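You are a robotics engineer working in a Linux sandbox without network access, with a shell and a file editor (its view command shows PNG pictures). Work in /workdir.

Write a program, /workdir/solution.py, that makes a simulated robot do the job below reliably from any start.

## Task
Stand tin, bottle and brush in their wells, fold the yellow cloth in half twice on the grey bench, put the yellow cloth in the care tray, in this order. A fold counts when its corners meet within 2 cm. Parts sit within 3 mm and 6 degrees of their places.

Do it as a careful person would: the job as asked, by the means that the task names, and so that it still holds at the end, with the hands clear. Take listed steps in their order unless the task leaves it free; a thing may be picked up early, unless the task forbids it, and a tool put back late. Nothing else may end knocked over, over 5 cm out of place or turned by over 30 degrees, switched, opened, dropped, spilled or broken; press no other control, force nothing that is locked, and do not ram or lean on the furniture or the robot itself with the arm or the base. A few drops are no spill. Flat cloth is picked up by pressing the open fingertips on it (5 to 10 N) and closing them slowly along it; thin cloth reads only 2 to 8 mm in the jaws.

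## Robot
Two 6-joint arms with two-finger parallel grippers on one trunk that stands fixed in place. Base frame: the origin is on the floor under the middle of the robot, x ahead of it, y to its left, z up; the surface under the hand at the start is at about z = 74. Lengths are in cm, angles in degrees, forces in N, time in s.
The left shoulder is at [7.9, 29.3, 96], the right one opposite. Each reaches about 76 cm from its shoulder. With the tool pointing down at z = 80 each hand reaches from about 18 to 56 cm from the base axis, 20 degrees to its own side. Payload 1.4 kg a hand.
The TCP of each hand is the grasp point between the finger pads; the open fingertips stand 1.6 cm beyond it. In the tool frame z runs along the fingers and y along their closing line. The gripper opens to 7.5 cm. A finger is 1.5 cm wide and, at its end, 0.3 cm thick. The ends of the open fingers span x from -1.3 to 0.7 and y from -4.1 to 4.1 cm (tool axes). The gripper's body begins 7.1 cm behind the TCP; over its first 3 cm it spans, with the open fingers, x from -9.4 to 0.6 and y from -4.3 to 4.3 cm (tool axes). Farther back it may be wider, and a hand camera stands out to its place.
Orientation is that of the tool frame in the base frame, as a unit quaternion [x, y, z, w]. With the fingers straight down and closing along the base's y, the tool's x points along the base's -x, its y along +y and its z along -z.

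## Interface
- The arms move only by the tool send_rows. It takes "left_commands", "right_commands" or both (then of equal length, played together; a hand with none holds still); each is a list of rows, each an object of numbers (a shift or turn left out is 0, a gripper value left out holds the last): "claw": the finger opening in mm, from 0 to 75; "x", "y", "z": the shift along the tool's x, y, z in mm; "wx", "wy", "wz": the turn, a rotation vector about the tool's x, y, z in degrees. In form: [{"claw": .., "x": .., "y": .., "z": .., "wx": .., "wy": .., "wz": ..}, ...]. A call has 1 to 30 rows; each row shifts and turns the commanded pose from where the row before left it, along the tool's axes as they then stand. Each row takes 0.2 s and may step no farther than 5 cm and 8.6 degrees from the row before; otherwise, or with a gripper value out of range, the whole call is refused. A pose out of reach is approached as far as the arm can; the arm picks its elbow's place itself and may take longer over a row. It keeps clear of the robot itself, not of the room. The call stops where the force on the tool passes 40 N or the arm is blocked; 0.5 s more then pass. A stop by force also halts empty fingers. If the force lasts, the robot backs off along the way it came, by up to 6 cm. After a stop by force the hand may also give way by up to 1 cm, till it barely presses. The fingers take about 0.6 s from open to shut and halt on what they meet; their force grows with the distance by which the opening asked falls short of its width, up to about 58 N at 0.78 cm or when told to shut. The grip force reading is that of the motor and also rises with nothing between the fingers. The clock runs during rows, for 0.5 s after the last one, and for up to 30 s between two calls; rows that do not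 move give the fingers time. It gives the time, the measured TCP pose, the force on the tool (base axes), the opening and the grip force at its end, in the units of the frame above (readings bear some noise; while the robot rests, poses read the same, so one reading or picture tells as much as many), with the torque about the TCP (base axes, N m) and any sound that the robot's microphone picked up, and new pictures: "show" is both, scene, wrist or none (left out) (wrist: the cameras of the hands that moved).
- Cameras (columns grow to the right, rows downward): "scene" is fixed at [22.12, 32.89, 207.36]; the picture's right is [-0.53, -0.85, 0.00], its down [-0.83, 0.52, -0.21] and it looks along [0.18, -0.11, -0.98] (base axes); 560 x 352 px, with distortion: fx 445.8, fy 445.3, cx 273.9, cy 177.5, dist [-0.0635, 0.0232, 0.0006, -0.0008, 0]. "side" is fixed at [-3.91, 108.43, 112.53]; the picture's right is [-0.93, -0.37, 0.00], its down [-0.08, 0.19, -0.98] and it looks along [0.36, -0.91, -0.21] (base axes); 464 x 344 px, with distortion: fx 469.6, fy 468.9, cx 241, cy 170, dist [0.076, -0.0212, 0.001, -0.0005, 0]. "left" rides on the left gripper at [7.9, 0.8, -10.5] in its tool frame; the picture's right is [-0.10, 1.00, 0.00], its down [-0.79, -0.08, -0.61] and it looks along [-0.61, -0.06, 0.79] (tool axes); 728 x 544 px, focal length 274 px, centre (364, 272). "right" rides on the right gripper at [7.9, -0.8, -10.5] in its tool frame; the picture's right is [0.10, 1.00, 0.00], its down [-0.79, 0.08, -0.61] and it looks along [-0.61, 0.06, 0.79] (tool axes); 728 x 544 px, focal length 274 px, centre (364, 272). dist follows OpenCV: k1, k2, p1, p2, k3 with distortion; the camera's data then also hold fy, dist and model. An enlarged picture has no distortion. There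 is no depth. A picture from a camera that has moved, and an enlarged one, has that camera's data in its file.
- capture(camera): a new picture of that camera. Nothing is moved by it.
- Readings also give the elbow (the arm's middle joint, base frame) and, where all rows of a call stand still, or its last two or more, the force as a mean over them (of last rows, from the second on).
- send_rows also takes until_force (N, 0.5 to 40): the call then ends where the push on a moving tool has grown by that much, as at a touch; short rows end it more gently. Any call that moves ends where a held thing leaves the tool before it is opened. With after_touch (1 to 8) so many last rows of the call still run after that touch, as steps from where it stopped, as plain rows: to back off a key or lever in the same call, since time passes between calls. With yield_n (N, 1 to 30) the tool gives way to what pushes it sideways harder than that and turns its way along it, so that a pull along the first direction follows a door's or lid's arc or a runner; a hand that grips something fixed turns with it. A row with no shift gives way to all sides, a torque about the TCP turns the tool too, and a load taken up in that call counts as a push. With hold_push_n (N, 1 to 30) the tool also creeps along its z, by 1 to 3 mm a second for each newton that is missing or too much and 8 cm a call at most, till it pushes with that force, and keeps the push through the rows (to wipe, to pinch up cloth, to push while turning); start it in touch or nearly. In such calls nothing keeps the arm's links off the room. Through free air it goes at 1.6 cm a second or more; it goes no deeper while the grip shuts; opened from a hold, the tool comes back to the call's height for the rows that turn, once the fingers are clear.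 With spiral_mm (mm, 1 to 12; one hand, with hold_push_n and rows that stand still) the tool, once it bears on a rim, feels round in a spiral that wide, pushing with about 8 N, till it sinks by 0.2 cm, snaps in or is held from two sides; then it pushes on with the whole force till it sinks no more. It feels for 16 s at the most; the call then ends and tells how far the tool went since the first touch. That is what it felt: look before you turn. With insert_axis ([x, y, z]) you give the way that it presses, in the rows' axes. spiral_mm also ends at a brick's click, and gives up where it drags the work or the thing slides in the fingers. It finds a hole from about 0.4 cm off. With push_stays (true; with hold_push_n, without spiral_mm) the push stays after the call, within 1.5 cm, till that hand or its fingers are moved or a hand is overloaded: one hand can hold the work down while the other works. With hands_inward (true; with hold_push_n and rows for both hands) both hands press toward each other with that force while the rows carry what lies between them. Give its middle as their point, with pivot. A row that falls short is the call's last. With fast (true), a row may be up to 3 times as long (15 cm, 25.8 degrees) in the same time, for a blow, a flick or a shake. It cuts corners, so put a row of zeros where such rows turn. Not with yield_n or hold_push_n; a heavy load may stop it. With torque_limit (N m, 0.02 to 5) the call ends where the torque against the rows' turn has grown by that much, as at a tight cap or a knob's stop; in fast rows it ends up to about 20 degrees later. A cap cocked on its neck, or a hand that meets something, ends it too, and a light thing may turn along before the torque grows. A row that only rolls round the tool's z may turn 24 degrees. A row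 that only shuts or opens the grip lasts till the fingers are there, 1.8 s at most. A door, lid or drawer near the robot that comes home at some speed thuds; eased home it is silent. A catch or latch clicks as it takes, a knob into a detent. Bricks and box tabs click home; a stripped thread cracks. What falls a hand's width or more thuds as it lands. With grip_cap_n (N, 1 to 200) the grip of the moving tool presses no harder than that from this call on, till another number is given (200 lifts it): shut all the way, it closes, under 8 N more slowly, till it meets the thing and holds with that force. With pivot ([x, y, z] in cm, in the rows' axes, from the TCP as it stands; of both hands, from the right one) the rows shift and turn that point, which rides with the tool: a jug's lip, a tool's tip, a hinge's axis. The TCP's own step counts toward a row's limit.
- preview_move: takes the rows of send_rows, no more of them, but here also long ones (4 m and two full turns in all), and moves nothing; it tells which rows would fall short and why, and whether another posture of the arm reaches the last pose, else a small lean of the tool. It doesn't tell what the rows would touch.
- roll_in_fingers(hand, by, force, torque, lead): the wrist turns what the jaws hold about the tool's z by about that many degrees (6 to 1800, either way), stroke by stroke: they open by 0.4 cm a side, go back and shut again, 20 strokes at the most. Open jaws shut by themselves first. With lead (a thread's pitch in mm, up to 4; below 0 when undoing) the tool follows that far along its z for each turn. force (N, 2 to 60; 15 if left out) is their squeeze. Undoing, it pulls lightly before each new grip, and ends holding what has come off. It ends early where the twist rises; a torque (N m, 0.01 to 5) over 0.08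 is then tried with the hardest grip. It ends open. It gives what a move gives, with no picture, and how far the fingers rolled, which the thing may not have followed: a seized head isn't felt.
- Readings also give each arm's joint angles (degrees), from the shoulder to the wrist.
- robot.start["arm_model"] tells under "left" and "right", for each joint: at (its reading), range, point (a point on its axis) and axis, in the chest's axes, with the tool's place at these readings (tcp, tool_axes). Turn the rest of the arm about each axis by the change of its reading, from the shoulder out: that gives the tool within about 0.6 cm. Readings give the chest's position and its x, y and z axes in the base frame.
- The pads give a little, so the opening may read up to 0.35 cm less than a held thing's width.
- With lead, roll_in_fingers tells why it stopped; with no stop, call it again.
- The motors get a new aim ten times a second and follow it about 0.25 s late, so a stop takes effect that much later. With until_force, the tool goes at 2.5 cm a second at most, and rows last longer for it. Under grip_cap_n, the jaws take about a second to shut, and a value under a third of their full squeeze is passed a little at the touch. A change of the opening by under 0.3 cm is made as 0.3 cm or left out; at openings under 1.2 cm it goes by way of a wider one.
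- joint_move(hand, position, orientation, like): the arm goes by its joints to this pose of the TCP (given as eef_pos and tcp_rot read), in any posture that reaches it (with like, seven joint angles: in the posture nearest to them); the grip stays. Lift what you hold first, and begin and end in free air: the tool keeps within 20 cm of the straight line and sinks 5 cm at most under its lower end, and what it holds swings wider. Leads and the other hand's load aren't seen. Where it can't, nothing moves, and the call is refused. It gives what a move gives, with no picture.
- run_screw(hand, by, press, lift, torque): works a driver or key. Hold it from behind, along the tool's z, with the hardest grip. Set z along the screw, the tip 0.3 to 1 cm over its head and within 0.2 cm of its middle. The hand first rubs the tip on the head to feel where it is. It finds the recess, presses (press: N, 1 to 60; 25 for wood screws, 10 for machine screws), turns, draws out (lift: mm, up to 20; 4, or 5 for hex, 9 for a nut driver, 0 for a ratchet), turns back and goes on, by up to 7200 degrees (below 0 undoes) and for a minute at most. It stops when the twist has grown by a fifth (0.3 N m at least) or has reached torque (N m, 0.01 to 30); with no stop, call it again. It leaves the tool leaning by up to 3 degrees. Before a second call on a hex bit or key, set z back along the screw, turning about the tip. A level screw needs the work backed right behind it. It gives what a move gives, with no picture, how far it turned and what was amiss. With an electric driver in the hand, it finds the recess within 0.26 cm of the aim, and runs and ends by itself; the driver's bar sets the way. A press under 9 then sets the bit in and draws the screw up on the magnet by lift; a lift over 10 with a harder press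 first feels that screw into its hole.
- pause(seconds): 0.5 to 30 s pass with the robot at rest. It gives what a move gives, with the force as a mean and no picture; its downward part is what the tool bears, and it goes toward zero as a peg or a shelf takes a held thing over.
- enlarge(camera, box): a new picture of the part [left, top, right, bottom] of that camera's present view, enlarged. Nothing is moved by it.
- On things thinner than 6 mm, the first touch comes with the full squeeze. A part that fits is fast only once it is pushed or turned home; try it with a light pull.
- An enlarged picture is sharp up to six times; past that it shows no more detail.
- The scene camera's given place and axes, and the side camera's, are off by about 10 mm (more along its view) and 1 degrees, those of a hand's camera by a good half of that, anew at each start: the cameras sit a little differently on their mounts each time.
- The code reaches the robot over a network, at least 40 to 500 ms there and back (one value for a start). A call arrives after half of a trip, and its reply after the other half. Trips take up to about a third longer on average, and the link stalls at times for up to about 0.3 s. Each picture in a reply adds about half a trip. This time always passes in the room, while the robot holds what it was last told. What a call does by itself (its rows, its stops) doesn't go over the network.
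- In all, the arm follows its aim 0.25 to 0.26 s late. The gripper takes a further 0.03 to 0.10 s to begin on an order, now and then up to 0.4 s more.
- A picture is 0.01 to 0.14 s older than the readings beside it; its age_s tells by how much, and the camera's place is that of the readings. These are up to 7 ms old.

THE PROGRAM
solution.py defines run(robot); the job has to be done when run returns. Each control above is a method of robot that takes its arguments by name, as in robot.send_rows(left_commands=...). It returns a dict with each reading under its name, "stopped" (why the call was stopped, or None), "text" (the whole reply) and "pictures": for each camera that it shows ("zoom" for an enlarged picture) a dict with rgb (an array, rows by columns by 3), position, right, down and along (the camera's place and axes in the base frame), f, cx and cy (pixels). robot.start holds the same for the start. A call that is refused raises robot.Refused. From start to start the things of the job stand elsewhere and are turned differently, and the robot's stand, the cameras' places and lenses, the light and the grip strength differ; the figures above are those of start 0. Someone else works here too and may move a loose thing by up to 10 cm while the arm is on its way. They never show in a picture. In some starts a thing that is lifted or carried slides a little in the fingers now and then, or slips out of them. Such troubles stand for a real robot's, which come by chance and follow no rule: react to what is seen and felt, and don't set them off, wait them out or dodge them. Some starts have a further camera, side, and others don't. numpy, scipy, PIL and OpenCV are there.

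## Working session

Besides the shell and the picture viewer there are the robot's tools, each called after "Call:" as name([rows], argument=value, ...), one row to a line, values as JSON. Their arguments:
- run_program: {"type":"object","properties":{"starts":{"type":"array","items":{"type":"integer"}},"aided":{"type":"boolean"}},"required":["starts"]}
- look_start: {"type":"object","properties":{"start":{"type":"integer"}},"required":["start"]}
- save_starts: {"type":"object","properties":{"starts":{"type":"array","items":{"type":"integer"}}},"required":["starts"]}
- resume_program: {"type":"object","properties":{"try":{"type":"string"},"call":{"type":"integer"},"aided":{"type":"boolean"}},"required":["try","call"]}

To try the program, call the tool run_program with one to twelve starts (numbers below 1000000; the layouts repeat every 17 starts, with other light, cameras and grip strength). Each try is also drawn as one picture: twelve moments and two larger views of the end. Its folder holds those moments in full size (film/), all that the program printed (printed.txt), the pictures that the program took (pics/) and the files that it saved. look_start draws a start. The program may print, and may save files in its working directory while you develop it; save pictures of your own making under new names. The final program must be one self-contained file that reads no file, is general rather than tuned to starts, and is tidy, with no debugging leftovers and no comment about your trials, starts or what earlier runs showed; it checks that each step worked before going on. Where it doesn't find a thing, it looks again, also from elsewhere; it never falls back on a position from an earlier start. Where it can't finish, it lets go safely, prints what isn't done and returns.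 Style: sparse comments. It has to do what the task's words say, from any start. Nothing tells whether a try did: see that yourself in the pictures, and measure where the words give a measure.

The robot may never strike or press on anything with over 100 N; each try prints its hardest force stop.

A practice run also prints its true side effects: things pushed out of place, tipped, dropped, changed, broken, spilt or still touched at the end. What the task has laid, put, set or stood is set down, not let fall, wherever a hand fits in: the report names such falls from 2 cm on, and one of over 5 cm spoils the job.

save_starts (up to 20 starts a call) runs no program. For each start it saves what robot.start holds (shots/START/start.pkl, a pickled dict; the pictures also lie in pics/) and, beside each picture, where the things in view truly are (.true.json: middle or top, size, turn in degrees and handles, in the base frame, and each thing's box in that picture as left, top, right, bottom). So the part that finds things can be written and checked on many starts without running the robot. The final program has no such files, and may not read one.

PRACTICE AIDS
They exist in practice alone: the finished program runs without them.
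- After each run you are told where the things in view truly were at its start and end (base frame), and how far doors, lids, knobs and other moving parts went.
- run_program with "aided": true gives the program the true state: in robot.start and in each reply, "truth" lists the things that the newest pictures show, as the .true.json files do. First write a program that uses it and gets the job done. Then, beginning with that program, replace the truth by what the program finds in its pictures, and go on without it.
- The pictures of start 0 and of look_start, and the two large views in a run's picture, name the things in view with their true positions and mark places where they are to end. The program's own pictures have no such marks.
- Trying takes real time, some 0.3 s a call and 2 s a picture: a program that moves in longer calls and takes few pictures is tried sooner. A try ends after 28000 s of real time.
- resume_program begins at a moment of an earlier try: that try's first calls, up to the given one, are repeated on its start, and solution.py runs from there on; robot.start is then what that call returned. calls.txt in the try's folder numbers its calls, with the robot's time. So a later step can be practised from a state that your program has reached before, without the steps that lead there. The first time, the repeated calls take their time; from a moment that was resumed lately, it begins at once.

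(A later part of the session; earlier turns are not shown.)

View /workdir/t.png

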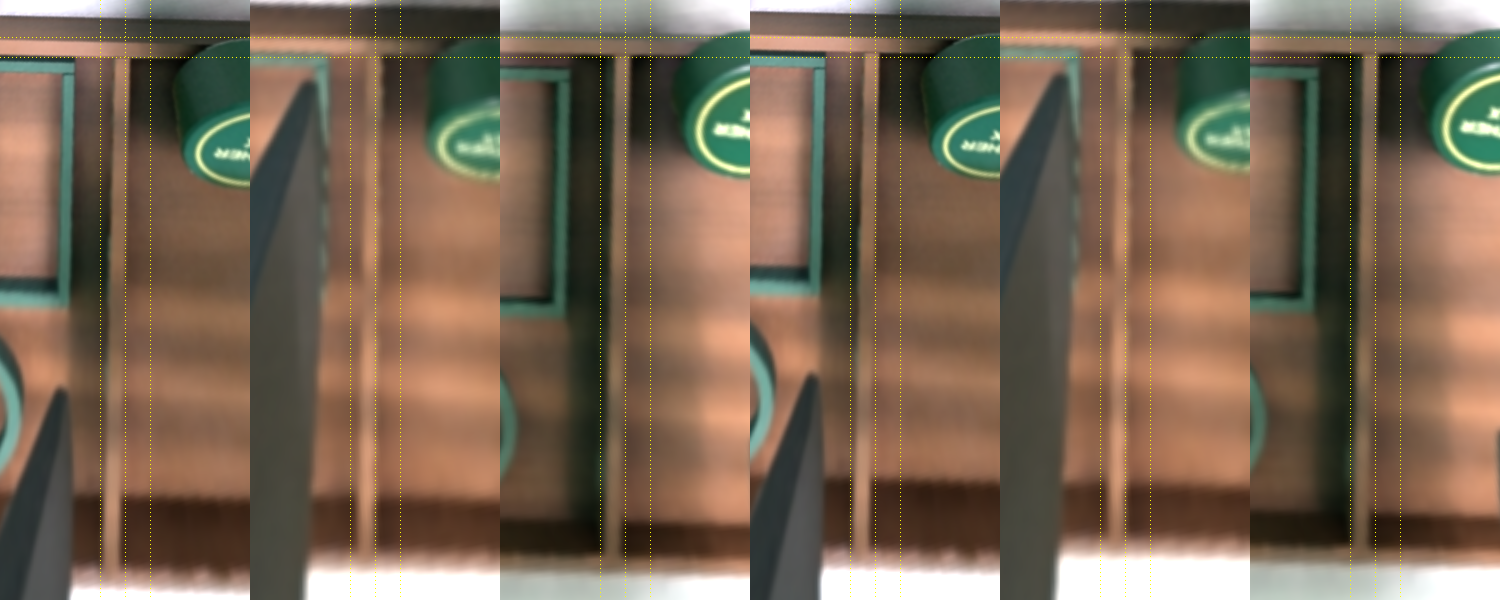

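```bash
cd /workdir; wc -l src/*.py; cat src/a_geometry.py src/f_parts.py
```

```text
  107 src/a_geometry.py
  161 src/b_pictures.py
   73 src/c_tray.py
  216 src/d_arm.py
  207 src/e_rig.py
  220 src/f_parts.py
  265 src/g_handling.py
   88 src/h_cloth.py
  520 src/i_folding.py
   56 src/j_job.py
 1913 total
"""Stands tin, bottle and brush in their wells, folds the cloth twice and lays it in the tray.

Lengths are in cm and angles in degrees. Poses are 4x4 matrices in a frame in which the bench is
level at BENCH. The cameras and the arms are calibrated against the tray while the program runs.
"""
import itertools

import cv2
import numpy as np
from scipy.ndimage import map_coordinates
from scipy.optimize import least_squares
from scipy.spatial.transform import Rotation

BENCH = 74.0
UP = np.array([0.0, 0.0, 1.0])


class Unfinished(Exception):
    """A step could not be done."""


# ---------------------------------------------------------------- geometry

def turn(vector):
    return cv2.Rodrigues(np.radians(np.asarray(vector, float)))[0]


def turn_vector(matrix):
    return Rotation.from_matrix(matrix).as_rotvec(degrees=True)


def frame(rotation=np.eye(3), place=(0, 0, 0)):
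    pose = np.eye(4)
    pose[:3, :3], pose[:3, 3] = rotation, place
    return pose


def inverse(pose):
    return frame(pose[:3, :3].T, -pose[:3, :3].T @ pose[:3, 3])


def apply(pose, points):
    return np.asarray(points, float) @ pose[:3, :3].T + pose[:3, 3]


def about(pivot, change):
    """A turn by change[:3] about the pivot, then a shift by change[3:]."""
    rotation = turn(change[:3])
    return frame(rotation, pivot - rotation @ pivot + change[3:])


def change_of(pivot, pose):
    return np.r_[turn_vector(pose[:3, :3]), apply(pose, pivot) - pivot]


def shifted(pose, shift):
    return frame(place=shift) @ pose


def between(first, second, share):
    rotation = first[:3, :3] @ turn(share * turn_vector(first[:3, :3].T @ second[:3, :3]))
    return frame(rotation, first[:3, 3] + share * (second[:3, 3] - first[:3, 3]))


def flat(x, y, yaw=0.0, z=BENCH):
    return frame(turn([0, 0, yaw]), [x, y, z])


def on_bench(point, height=0.0):
    return np.r_[point[:2], BENCH + height]


def pointing(yaw, lean=0.0):
    """The tool's rotation with the fingers down, leaning forward about their closing line."""
    return turn([0, 0, yaw]) @ turn([0, -lean, 0]) @ np.diag([-1.0, 1.0, -1.0])


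def tilt_of(pose):
    return float(np.degrees(np.arccos(np.clip(pose[2, 2], -1, 1))))


def bearing(vector):
    return float(np.degrees(np.arctan2(vector[1], vector[0])))


def heading(angle):
    return np.array([np.cos(np.radians(angle)), np.sin(np.radians(angle))])


def wrap(angle, period=360.0):
    return (angle + period / 2) % period - period / 2


def norm(vector):
    return float(np.linalg.norm(vector))


def unit(vectors):
    vectors = np.asarray(vectors, float)
    return vectors / np.maximum(np.linalg.norm(vectors, axis=-1, keepdims=True), 1e-9)


def nearest_rotation(matrix):
    left, _, right = np.linalg.svd(matrix)
    return left @ right


# ---------------------------------------------------------------- seeing the parts

TO_LIGHT, TO_DARK, OFF_WOOD = (0.8, 0.0, 0.0), (-0.8, 0.0, 0.0), (-0.7, 0.0, 0.7)


def ring(radius, z, eye, side, contrast, count=36):
    """A level circle's edges: those that face the eye (side 1), the others (-1) or all (0)."""
    shape = circle(radius, count)
    rows = level_edges(shape, z, contrast)
    return rows[faces(shape, eye) == (side > 0)] if side else rows


def flanks(radius, low, high, eye):
    spread = np.degrees(np.arccos(radius / max(norm(eye[:2]), radius)))
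    outward = np.repeat(np.c_[heading(bearing(eye) + np.array([-spread, spread])).T, [0, 0]], 4, axis=0)
    return edges(radius * outward + np.tile(np.linspace(low, high, 4), 2)[:, None] * UP, UP, outward, TO_LIGHT)


def tin_edges(eye):
    return np.concatenate([ring(2.13, 2.4, eye, 0, TO_LIGHT), ring(2.32, 2.4, eye, 0, TO_DARK),
                           ring(2.715, 0.08, eye, 1, TO_LIGHT), ring(2.755, 2.31, eye, -1, TO_LIGHT),
                           flanks(2.73, 0.4, 2.0, eye)])


def bottle_edges(eye):
    return np.concatenate([ring(1.64, 1.35, eye, 1, TO_LIGHT), ring(1.64, 3.89, eye, 1, TO_DARK),
                           ring(0.92, 5.34, eye, 1, TO_LIGHT, 24), ring(0.92, 6.7, eye, -1, TO_LIGHT, 24),
                           flanks(1.64, 1.5, 3.5, eye), flanks(0.92, 5.7, 6.5, eye)])


def brush_edges(eye):
    core, normals = rectangle((4.07, 1.175), 0.25)
    ahead = ((eye[:2] - core) * normals).sum(1)
    out, up = 0.42 * unit(np.c_[np.full(len(core), eye[2] - 2), -ahead]).T
    wood = level_edges((core + out[:, None] * normals, normals), np.where(ahead > 0, 1.44, 2.28) + up, OFF_WOOD)
    feet, normals = rectangle((4.36, 1.44), 0.4)
    return np.r_[wood, level_edges((feet, normals), 0, TO_LIGHT)[((eye[:2] - feet) * normals).sum(1) > 0.3 * eye[2]]]


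def is_dark(rgb):
    return (rgb.max(-1) < 0.6) & ~is_brown(rgb)


def is_wood(rgb):
    red, green, blue = np.moveaxis(rgb, -1, 0)
    return (red > 1.1 * green) & (green * green > 1.05 * red * blue) & (blue > 0.52 * green) & (green > 0.2)


def skin_colours(rgb):
    """Masks of the parts' green, wood, black and white, and of the yellow ring on the tin's lid."""
    red, green, blue = np.moveaxis(rgb, -1, 0)
    paint = (green * green > 1.4 * red * blue) & (red < 0.95 * green) & (blue < 0.95 * green) & (green < 0.8)
    brush = cv2.getStructuringElement(cv2.MORPH_ELLIPSE, (7, 7))
    paint = cv2.morphologyEx(paint.astype(np.uint8), cv2.MORPH_CLOSE, brush)
    line = cv2.morphologyEx(np.float32(red + green - blue), cv2.MORPH_TOPHAT, brush) > 0.12
    return np.array([paint, is_wood(rgb), (green < 0.38) & (red < 1.22 * green) & (blue > 0.8 * green),
                     rgb.min(-1) > 0.48, line & (paint > 0) & (blue < 0.85 * green)], np.float32)


GREEN, WOOD, BLACK, WHITE, RING = range(5)


def round_skin(*profile):
    """Rows of place, area vector and colour on a turned shape, from its profile's radii, heights and colours."""
    rows = []
    for (radius, z, colour), (to_radius, to_z, _) in zip(profile, profile[1:]):
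        count = int(np.hypot(to_radius - radius, to_z - z) / 0.6) + 1
        out, up = (to_radius - radius) / count, (to_z - z) / count
        for step in np.arange(count) + 0.5:
            points, normals = circle(radius + step * out, int(9 * (radius + step * out)) + 3)
            one, arc = np.ones(len(points)), 2 * np.pi * (radius + step * out) / len(points)
            rows.append(np.c_[points, (z + step * up) * one, arc * up * normals, -arc * out * one, colour * one])
    return np.concatenate(rows)


def block_skin(half, z, to_z, colour):
    """The same for a block's sides and for its face at to_z."""
    points, normals = rectangle(half, 0.7)
    grid, rise = np.mgrid[-0.92:0.93:12j, -0.75:0.76:4j].reshape(2, -1).T * half, to_z - z
    face = np.c_[grid, np.tile([to_z, 0, 0, np.sign(rise) * 4 * np.prod(half) / len(grid), colour], (len(grid), 1))]
    one, area = np.ones(len(points)), abs(rise) * 4 * sum(half) / len(points) / 3
    return np.concatenate([face] + [np.c_[points, (z + share * rise) * one, area * normals, 0 * one, colour * one]
                                    for share in (0.17, 0.5, 0.83)])


def colour_votes(view, tray):
    """How far each pixel speaks for each colour, or against it. White says little against the pale bench."""
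    votes = 2 * skin_colours(view.rgb) - 1
    places = view.on_level(np.mgrid[:view.size[0], :view.size[1]].T, BENCH + 1)
    votes[WHITE] = np.minimum(votes[WHITE], np.where(beyond_tray(tray, places) < -1, 1.0, 0.1))
    votes[RING] += 1
    votes = np.array([cv2.GaussianBlur(vote, (0, 0), 1.5) * (view.hidden == 0) for vote in votes])
    return np.pad(votes[:, 1:-1, 1:-1], ((0, 0), (1, 1), (1, 1)))


class Part:
    """A thing that goes in a well. Its frame lies in the middle of its underside, with x along it."""

    def __init__(self, name, size, grip, well, rim, edges_from, has_colour, skin):
        self.name, (self.length, self.width, self.height), self.grip = name, size, grip
        self.seat, self.depth = flat(*well, 0, TRAY_FLOOR), rim - TRAY_FLOOR
        self.edges_from, self.has_colour, self.skin = edges_from, has_colour, skin
        self.round = self.length == self.width
        self.pose = self.home = None

    def hull(self):
        outline = (circle(self.width / 2, 16) if self.round else rectangle((self.length / 2, self.width / 2), 0.8))[0]
        return np.concatenate([np.c_[outline, np.full(len(outline), z)] for z in (0, self.height)])

    def beyond(self, pose, points):
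        """How far points lie outside the part's outline, and above its underside."""
        x, y, z = np.moveaxis(apply(inverse(pose), points), -1, 0)
        return (np.hypot(x, y) if self.round else np.maximum(np.abs(x) - (self.length - self.width) / 2, np.abs(y))) - self.width / 2, z

    def merit(self, view, pose):
        points, _, outward, contrast = np.split(self.edges_from(apply(inverse(pose), view.pose[:3, 3])), 4, axis=1)
        inner, outer = (view.pixels(points + side * outward, pose) for side in (-0.3, 0.3))
        step = ((view.colours(outer) - view.colours(inner)) * contrast).sum(1)
        return np.mean(np.clip(step, -0.05, 0.2) * view.shows(inner) * view.shows(outer))

    def fit(self, view, guesses, doubt, share=0.6):
        """The best of the fits from these guesses, or None."""
        scale = np.clip(view.focal / norm(guesses[0][:3, 3] - view.pose[:3, 3]) / 18, 0.5, 1.0)
        reaches, middle = [int(scale * reach + 1) for reach in (8, 5, 3, 2, 2)], self.height / 2 * UP
        best = max((Fit(view, guess, self.edges_from, doubt, reaches, middle) for guess in guesses), key=lambda fit: fit.hits)
        return best.pose if best.share > share and best.hits > 22 else None

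    def search(self, view, middle, radius, tray):
        """The pose of the part, standing on the bench near a place, or None."""
        plan = Plan(view, middle[:2] - radius, middle[:2] + radius, BENCH + self.height, 0.5)
        size = int(1.3 * self.width) | 1
        crowd = cv2.blur((self.has_colour(plan.rgb) & plan.seen).astype(np.float32), (size, size)) > 0.35
        pale = cv2.blur(((plan.rgb.min(-1) > 0.5) & plan.seen).astype(np.float32), (21, 21)) > 0.25
        places = plan.places[crowd & pale & (beyond_tray(tray, plan.places) > 1)]
        yaws = [0] if self.round else range(0, 180, 30)
        if len(places) == 0:
            return None
        poses = [flat(*place, yaw) for place in places[::1 + len(places) * len(yaws) // 3000] for yaw in yaws]
        merits, guesses = np.array([self.merit(view, pose) for pose in poses]), []
        for index in np.argsort(-merits)[:4]:
            nearby = [poses[index] @ flat(x, y, yaw, 0) for x, y in np.mgrid[-0.6:0.7:0.3, -0.6:0.7:0.3].reshape(2, -1).T
                      for yaw in ([0] if self.round else (-12, -6, 0, 6, 12))]
            guesses.append(max(nearby, key=lambda pose: self.merit(view, pose)))
        pose = self.fit(view, guesses, [1, 1, 8, 0.6, 0.6, 0.15])
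        # A brush that lies on its side has much the same outline.
        return pose if pose is None or self.round or self.agreement([view], pose, tray) > 0.4 else None

    def patches(self, view, middle, radius):
        """The places of each patch of the part's main colour that is about its size, nearest to the middle first."""
        plan = Plan(view, middle[:2] - radius, middle[:2] + radius, BENCH + 2.5, 0.2)
        colour = cv2.blur(skin_colours(plan.rgb)[GREEN if self.round else WOOD] * plan.seen, (7, 7)) > 0.75
        count, labels = cv2.connectedComponents(colour.astype(np.uint8))
        patches = [plan.places[labels == label] for label in range(1, count)]
        patches = [np.c_[patch, np.full(len(patch), BENCH + 2.5)] for patch in patches if 30 < len(patch) < 1800]
        return sorted(patches, key=lambda patch: norm(patch.mean(0) - middle) - np.sqrt(len(patch)) / 2)

    def matches(self, view, votes, rotations, middles):
        """For poses given by rotation and middle, the sum of the votes over the part's picture, and that picture's area."""
        to_camera = inverse(view.pose)
        rotations = np.float32(to_camera[:3, :3] @ rotations).transpose(0, 2, 1)
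        points = np.float32(self.skin[:, :3] - self.height / 2 * UP) @ rotations + np.float32(apply(to_camera, middles))[:, None]
        depth = np.maximum(points[..., 2], 1)
        areas = np.maximum(-(np.float32(self.skin[:, 3:6]) @ rotations * points).sum(-1), 0) / depth ** 3
        pixels = np.clip(points[..., :2] / depth[..., None] * view.focal + view.centre + 0.5, 0, view.size - 1).astype(int)
        votes = votes[self.skin[:, 6].astype(int), pixels[..., 1], pixels[..., 0]]
        return (view.pose[2, 3] - BENCH) ** 2 * np.array([(areas * votes).sum(1), areas.sum(1)])

    def agreement(self, views, pose, tray):
        """How well the colours in these views suit the part at a pose; 1 is a full match."""
        middle = apply(pose, [self.height / 2 * UP])
        votes, area = sum(self.matches(view, colour_votes(view, tray), pose[None, :3, :3], middle)[:, 0] for view in views)
        return votes / area / np.mean(np.where(self.skin[:, 6] == WHITE, 0.1, 1.0))

    def search_fallen(self, views, places, tray):
        """The pose of the part, lying any way up near these places, or None."""
        rng, votes = np.random.default_rng(0), [colour_votes(view, tray) for view in views]

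        def merits(rotations, middles):
            return sum(self.matches(view, vote, rotations, middles)[0] for view, vote in zip(views, votes))

        rotations = Rotation.random(8000, random_state=0).as_matrix()
        middles = places[rng.integers(len(places), size=8000)] + rng.normal(size=(8000, 3)) * 0.8
        for kept, spread in ((120, 1.0), (60, 0.7), (30, 0.5), (20, 0.35), (12, 0.25), (6, 0.2), (3, 0.1), (1, 0.05)):
            best = np.argsort(-merits(rotations, middles))[:kept]
            changes = rng.normal(size=(40, kept, 6)) * spread * (np.arange(40) > 0)[:, None, None]
            turns = Rotation.from_rotvec(0.35 * changes[..., :3].reshape(-1, 3)).as_matrix()
            rotations = turns @ np.tile(rotations[best], (40, 1, 1))
            middles = (middles[best] + 0.8 * changes[..., 3:]).reshape(-1, 3)
            middles[:, 2] = np.clip(middles[:, 2], BENCH + 1, BENCH + 5)
            best = merits(rotations, middles).reshape(40, kept).argmax(0) * kept + np.arange(kept)
            rotations, middles = rotations[best], middles[best]
        pose = frame(rotations[0], middles[0]) @ frame(place=-self.height / 2 * UP)
        return pose if self.agreement(views, pose, tray) > 0.4 else None

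    def seen_near(self, view, guess):
        """The pose of the part where it is within a centimetre of the guess, or None."""
        tilt = 0.5 if abs(guess[2, 3] - BENCH) < 0.3 else 5.0
        steps = [(0, 0, 0), (0.5, 0, 0), (-0.5, 0, 0), (0, 0.5, 0), (0, -0.5, 0), (0, 0, 0.5), (0, 0, -0.5)]
        return self.fit(view, [shifted(guess, step) for step in steps], [tilt, tilt, 3, 0.4, 0.4, 0.3], 0.5)

    def seen_held(self, view, tool, held):
        """The part's pose in the tool's frame after it may have slid in the fingers, or None."""
        tilt = 5.0 if self.round else 0.6
        guesses = [shifted(tool @ held, along * tool[:3, 0] - down * UP)
                   for down in (0, 0.5, -0.5, 1.0, 1.5, 2.0) for along in (0, 0.5, -0.5)]
        pose = self.fit(view, guesses, [tilt, tilt, 3, 0.4, 0.4, 0.3], 0.5)
        return None if pose is None else inverse(tool) @ pose


def make_parts():
    tin = round_skin((0, 0, GREEN), (2.75, 0, GREEN), (2.75, 2.4, GREEN), (0, 2.4, None))
    tin = np.r_[tin, np.c_[circle(2.22, 48)[0], np.tile([2.4, 0, 0, 0.2, RING], (48, 1))]]
    bottle = round_skin((0, 0, WHITE), (1.62, 0, WHITE), (1.62, 1.35, GREEN), (1.62, 3.89, WHITE), (1.62, 4.6, WHITE),
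                        (0.92, 5.34, BLACK), (0.92, 6.75, BLACK), (0, 6.75, None))
    brush = np.r_[block_skin((4.4, 1.5), 1.35, 2.7, WOOD), block_skin((4.36, 1.44), 1.35, 0, BLACK)]
    return [Part("tin", (5.6, 5.6, 2.4), 1.15, TIN_WELL, 1.33, tin_edges, is_dark, tin),
            Part("bottle", (3.2, 3.2, 6.8), 2.6, BOTTLE_WELL, 1.5, bottle_edges, is_dark, bottle),
            Part("brush", (9.0, 3.2, 2.8), 1.3, BRUSH_WELL, 1.3, brush_edges, is_wood, brush)]
```

```bash
cd /workdir; cat src/g_handling.py src/j_job.py
```

```text
# ---------------------------------------------------------------- standing the parts in their wells

SAFE_HEIGHT, CARRY_HEIGHT, HOVER, SPARE_OPENING = 10.0, 4.2, 0.5, 1.9
LOOKOUTS = [(-20, 0), (-20, 16), (-18, -15), (-6, -8), (-6, 10), (-26, 6), (4, -18)]


def spot(rig, view, part, middle, radius):
    for on_tray in (False, True):
        pose = part.search(view, middle, radius, rig.tray, on_tray)
        if pose is not None:
            return pose
    return None


def find_part(rig, part, parts):
    arm = rig.right
    for x, y in LOOKOUTS:
        place = rig.tray[:3, 3] + [x, y, 20]
        place[0] = max(place[0], 29)
        rig.jump(arm, within_reach(arm, place, arm.toward(place) / 2, 5))
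        view = rig.look(arm)
        for other in parts:
            if other.pose is None:
                other.pose = spot(rig, view, other, place, 30)
        if part.pose is not None:
            return
    raise Unfinished("the %s was not found standing" % part.name)


def pose_at_well(rig, part):
    """The yaw and the least lean with which the hand reaches the part's well."""
    well = rig.tray @ part.seat
    yaw = rig.right.toward(well[:3, 3])
    if not part.round:
        yaw += wrap(bearing(well[:3, 0]) - yaw, 180)
    for lean in range(5, 41, 5):
        poses = [tip_pose(well[:3, 3] + (part.grip + height) * UP, pointing(yaw, lean)) for height in (-0.5, 5)]
        if all(map(rig.right.reaches, poses)):
            return yaw, lean
    raise Unfinished("the %s's well is out of reach" % part.name)


def room_for_hand(rig, pose, part, parts):
    """The least distance from the open fingers and the camera to the bench, the tray and the other parts."""
    half = (part.width + SPARE_OPENING) / 2
    hand = apply(pose, [[x, side * (half + 0.4), z] for x, z in ((0.7, 1.6), (-0.8, 1.6), (-2, 0)) for side in (-1, 1)]
                 + [[x, y, -9.5] for x in (7, 10) for y in (-3, 0, 2)])
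    height, beyond = hand[:, 2] - BENCH, beyond_tray(rig.tray, hand)
    room = [np.maximum(np.abs(beyond + 0.3) - 0.3, height - TRAY_TOP).min(), (height + 0.6 * (beyond > 0)).min()]
    for other in parts:
        if other is not part and other.pose is not None:
            local = apply(inverse(other.pose), hand)
            local[:, 0] = np.maximum(np.abs(local[:, 0]) - (other.length - other.width) / 2, 0)
            room.append(np.maximum(np.hypot(*local[:, :2].T) - other.width / 2, local[:, 2] - other.height).min())
    return min(room)


def grip_pose(rig, part, parts):
    """The grip that leaves most room, is square to the part and suits its well best."""
    arm, middle = rig.right, apply(part.pose, part.grip * UP)
    lean, natural = pose_at_well(rig, part)[1], arm.toward(middle)
    yaws = natural + np.arange(-90, 91, 10) if part.round else bearing(part.pose[:3, 0]) + np.array([0, 180])
    tilt = np.degrees(np.cross(UP, part.pose[:3, 2]))
    options = []
    for yaw in yaws:
        for extra in (0, 5, 10, 20, -10, -20, -30):
            pose = tip_pose(middle, turn(tilt) @ pointing(yaw, lean + extra))
            if arm.reaches(pose) and arm.reaches(shifted(pose, 5 * UP), 0.3):
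                cost = abs(wrap(yaw - natural)) / 100 + (extra / 10 if extra >= 0 else 1 - extra / 30) + 2 * abs(pose[2, 1])
                options.append((cost - 4 * min(room_for_hand(rig, pose, part, parts), 1.2), pose))
    if not options:
        raise Unfinished("the %s is out of reach" % part.name)
    return min(options, key=lambda option: option[0])[1]


def raised(arm, pose, height):
    """The pose with the fingertips at this height, leaning outward as far as the arm needs."""
    return carried(arm, pose[:3, :3], on_bench(tip_of(pose), height))


def go_above(rig, arm, pose):
    """Brings an empty hand above a pose, by a way that passes over everything on the bench."""
    if tip_of(arm.pose)[2] < BENCH + SAFE_HEIGHT - 1:
        rig.move({arm: [raised(arm, arm.pose, SAFE_HEIGHT)]}, step=2.0)
    change = change_of(arm.pose[:3, 3], pose @ inverse(arm.pose))
    if norm(change[:3]) > 40 or norm(change[3:]) > 22 or not arm.sure:
        rig.jump(arm, raised(arm, pose, SAFE_HEIGHT + 5))
    rig.move({arm: [raised(arm, pose, SAFE_HEIGHT)]})


def pick_up(rig, part, parts):
    """Grips the part where it stands. Returns its pose in the tool's frame, or None if it must be tried anew."""
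    arm, grip = rig.right, grip_pose(rig, part, parts)
    go_above(rig, arm, grip)
    for height in (part.height - part.grip + 1.3, 0):
        rig.move({arm: [shifted(grip, height * UP)]}, step=1.5, opening=part.width + SPARE_OPENING)
        rig.settle([arm])
        view, before = rig.look(arm), part.pose
        part.pose = part.seen_near(view, before)
        if part.pose is None:
            part.pose = spot(rig, view, part, before[:3, 3], 15)
        if part.pose is None or norm(part.pose[:3, 3] - before[:3, 3]) > 1.5:
            return None
        spin = 0 if part.round else wrap(bearing(part.pose[:3, 0]) - bearing(before[:3, 0]), 180)
        grip = tip_pose(apply(part.pose, part.grip * UP), turn([0, 0, spin]) @ grip[:3, :3])
    if norm(tip_of(arm.pose) - tip_of(grip)) > 0.3:
        rig.move({arm: [grip]})
        rig.settle([arm])
    rig.grip([arm], [0] * 7, grip_cap_n=40)
    if not holds(arm, part):
        return None
    held = inverse(arm.pose) @ part.pose
    seen = part.seen_held(rig.look(arm), arm.pose, held)
    return shifted(held, [0, -held[1, 3], 0]) if seen is None else seen


def holds(arm, part):
    return abs(arm.opening - part.width + 0.1) < 0.5


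def in_well(part, pose, tray):
    """The pose that a part would have in its well, turned no more than is needed."""
    well = tray @ part.seat
    yaw = bearing((inverse(well) @ pose)[:3, 0])
    return well @ flat(0, 0, yaw if part.round else 180 * round(yaw / 180), 0)


def is_seated(part, pose, tray):
    outline = part.hull()[:len(part.hull()) // 2]
    off = apply(inverse(in_well(part, pose, tray)) @ pose, outline) - outline
    return off[:, 2].max() < 0.6 * part.depth and off[:, 2].mean() < 0.3 and np.hypot(*off[:, :2].T).max() < 0.5


def tray_behind(rig, view, part, pose, parts):
    """The tray's pose from what the parts leave in sight of it, or None."""
    for other in parts:
        if other.pose is not None:
            view.hide(1.05 * other.hull(), pose if other is part else other.pose)
    return tray_in(rig, view)


def upright_at(rig, part, held, place, fixed):
    """The pose in which the hand can best stand the held part at a place, or None. A fixed brush keeps its line."""
    arm, options = rig.right, []
    for yaw in range(0, 360, 180 if fixed and not part.round else 10):
        pose = place @ flat(0, 0, yaw, 0)
        hand = pose @ inverse(held)
        if apply(hand, [10, 0, -9.5])[2] > BENCH + 3 and all(arm.reaches(shifted(hand, z * UP), 0.5) for z in (-0.5, 4)):
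            options.append((abs(wrap(bearing(hand[:3, 1]) - 90 - arm.toward(place[:3, 3]))), pose))
    return min(options, key=lambda option: option[0])[1] if options else None


def carry(rig, part, held, goals):
    """Lifts the held part and takes it low over these poses. Returns whether it is still held."""
    arm = rig.right
    if not arm.sure:
        rig.jump(arm, arm.pose)

    def lift_needed():
        return BENCH + CARRY_HEIGHT - apply(arm.pose @ held, part.hull())[:, 2].min()

    for attempt in range(3):
        if lift_needed() > 0.7 and holds(arm, part):
            rig.move({arm: [raised(arm, arm.pose, tip_of(arm.pose)[2] - BENCH + lift_needed())]}, step=1.5, rest=2, tries=1)
    for pose in goals:
        if not holds(arm, part) or lift_needed() > 1.2:
            return False
        rig.move({arm: [shifted(pose, (BENCH + CARRY_HEIGHT - pose[2, 3]) * UP) @ inverse(held)]}, step=2.0, rest=2, tries=1)
        rig.settle([arm], 0.4, 1.5, 2)
    return holds(arm, part)


def lower_into_well(rig, part, held, parts):
    """Sets the held part down in its well. Returns its pose in the tool's frame, and whether the well was seen."""
    arm, tray = rig.right, rig.tray

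    def measured():
        nonlocal held, tray
        view = rig.look(arm)
        seen = part.seen_held(view, arm.pose, held)
        held = held if seen is None else seen
        tray = tray_behind(rig, view, part, arm.pose @ held, parts)
        return tray is not None and holds(arm, part)

    def from_seat(height):
        return shifted(in_well(part, arm.pose @ held, tray), height * UP) @ inverse(held)

    for attempt in range(5):
        if not measured():
            return held, False
        miss = change_of((arm.pose @ held)[:3, 3], from_seat(part.depth + HOVER) @ inverse(arm.pose))
        if norm(miss[3:5]) > 2.5 and not carry(rig, part, held, [from_seat(0) @ held]):
            return held, False
        if attempt == 4 or attempt and norm(miss[3:5]) < 0.1 and norm(miss[:3]) < 2:
            break
        rig.move({arm: [from_seat(part.depth + HOVER + 0.3 * (attempt == 0))]}, step=1.0)
        rig.settle([arm], 0.08)
    rig.move({arm: [from_seat(-0.3)]}, step=0.4)
    if measured() and not is_seated(part, arm.pose @ held, tray):
        rig.play({arm: [arm.aim] * 5}, hold_push_n=8, spiral_mm=5, insert_axis=(-UP @ arm.aim[:3, :3]).tolist())
        arm.restart(arm.read, sure=False)
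    return held, True


def let_part_go(rig, part):
    arm = rig.right
    if not arm.sure:
        rig.jump(arm, arm.pose)
    rig.grip([arm], [part.width + 1.2] * 3)
    rig.move({arm: [raised(arm, arm.pose, tip_of(arm.pose)[2] - BENCH + part.height - part.grip + 3)]}, step=1.0)


def put_back(rig, part, held):
    """Stands the held part where it was first found. Returns its pose in the tool's frame."""
    arm, home = rig.right, upright_at(rig, part, held, part.home, False)
    if home is not None and carry(rig, part, held, [home]):
        seen = part.seen_held(rig.look(arm), arm.pose, held)
        held = held if seen is None else seen
        rig.move({arm: [shifted(home, -0.2 * UP) @ inverse(held)]}, step=0.8)
    elif holds(arm, part):
        rig.move({arm: [shifted(arm.pose, -CARRY_HEIGHT * UP)]}, step=0.5, until_force=6)
    return held


def try_to_seat(rig, part, parts):
    """Takes the part to its well once, and notes where it is afterwards."""
    arm, held = rig.right, pick_up(rig, part, parts)
    if held is None:
        rig.grip([arm], [part.width + SPARE_OPENING] * 2)
        return
    goal, down = upright_at(rig, part, held, rig.tray @ part.seat, True), False
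    if goal is not None:
        # The brush comes in lengthwise, past the bottle.
        direct = part.round or beyond_tray(rig.tray, part.pose[:3, 3]) < 0
        if carry(rig, part, held, [goal] if direct else [shifted(goal, -13 * rig.tray[:3, 0]), goal]):
            held, down = lower_into_well(rig, part, held, parts)
    lost_tray = goal is not None and holds(arm, part) and not down
    if holds(arm, part) and not down:
        held = put_back(rig, part, held)
    place = arm.pose @ held
    let_part_go(rig, part)
    view = rig.look(arm)
    part.pose = part.seen_near(view, in_well(part, place, rig.tray)) if down else None
    if part.pose is None:
        part.pose = spot(rig, view, part, place[:3, 3], 15)
    if lost_tray:
        go_above(rig, arm, arm.pose)
        find_tray_again(rig)
    elif down and part.pose is not None:
        tray = tray_behind(rig, view, part, part.pose, parts)
        part.pose = part.pose if tray is None else rig.tray @ inverse(tray) @ part.pose


def stand_in_well(rig, part, parts):
    for attempt in range(8):
        if part.pose is None:
            go_above(rig, rig.right, rig.right.pose)
            find_part(rig, part, parts)
        if is_seated(part, part.pose, rig.tray):
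            return
        if part.pose[2, 2] > 0.99 and beyond_tray(rig.tray, part.pose[:3, 3]) > part.length / 2 or part.home is None:
            part.home = flat(*part.pose[:2, 3], bearing(part.pose[:3, 0]))
        try_to_seat(rig, part, parts)
    if part.pose is None or not is_seated(part, part.pose, rig.tray):
        raise Unfinished("the %s could not be stood in its well" % part.name)
# ---------------------------------------------------------------- the job

STEPS = ["stand the tin in its well", "stand the bottle in its well", "stand the brush in its well",
         "fold the cloth once", "fold the cloth a second time", "put the cloth in the tray"]


def work(rig):
    """Does the steps in their order, and yields after each."""
    locate_tray(rig)
    park(rig, rig.left)
    survey(rig, rig.right)
    parts = make_parts()
    for part in parts:
        stand_in_well(rig, part, parts)
        yield
    go_above(rig, rig.right, rig.right.pose)
    park(rig, rig.right)
    survey(rig, rig.left)
    corner = free_corner(rig)
    strip = fold_once(rig, corner + [5, 19, 0])
    yield
    stack = fold_again(rig, strip, corner + [3, 11.5, 0])
    yield
    lay_in_tray(rig, stack, corner + [13, 12, 0])
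    if not is_in_tray(rig):
        raise Unfinished("the cloth does not lie within the tray")
    yield


def withdraw(rig):
    """Sets down whatever a hand still holds, and takes the hands clear."""
    for arm in rig.arms:
        if arm.squeezing and arm.opening > CLOTH_HELD:
            point = on_bench(tip_of(arm.pose))
            point[1] = min(point[1], 30)
            height = tip_of(arm.pose)[2] - BENCH
            rig.move({arm: [carried(arm, arm.pose[:3, :3], point + z * UP) for z in (height, 1.2)]}, step=0.5, until_force=8)
            rig.grip([arm], [arm.opening + 1.5] * 4)
        if tip_of(arm.pose)[2] < BENCH + SAFE_HEIGHT:
            rig.move({arm: [raised(arm, arm.pose, SAFE_HEIGHT + 2)]}, step=1.2)
        park(rig, arm)


def run(robot):
    rig, done = Rig(robot), 0
    try:
        for _ in work(rig):
            done += 1
    except (Unfinished, robot.Refused) as reason:
        print("Not done: %s (%s)." % (", ".join(STEPS[done:]), reason))
    else:
        print("All steps are done.")
    try:
        withdraw(rig)
    except (Unfinished, robot.Refused) as reason:
        print("The hands could not be taken clear (%s)." % reason)
```

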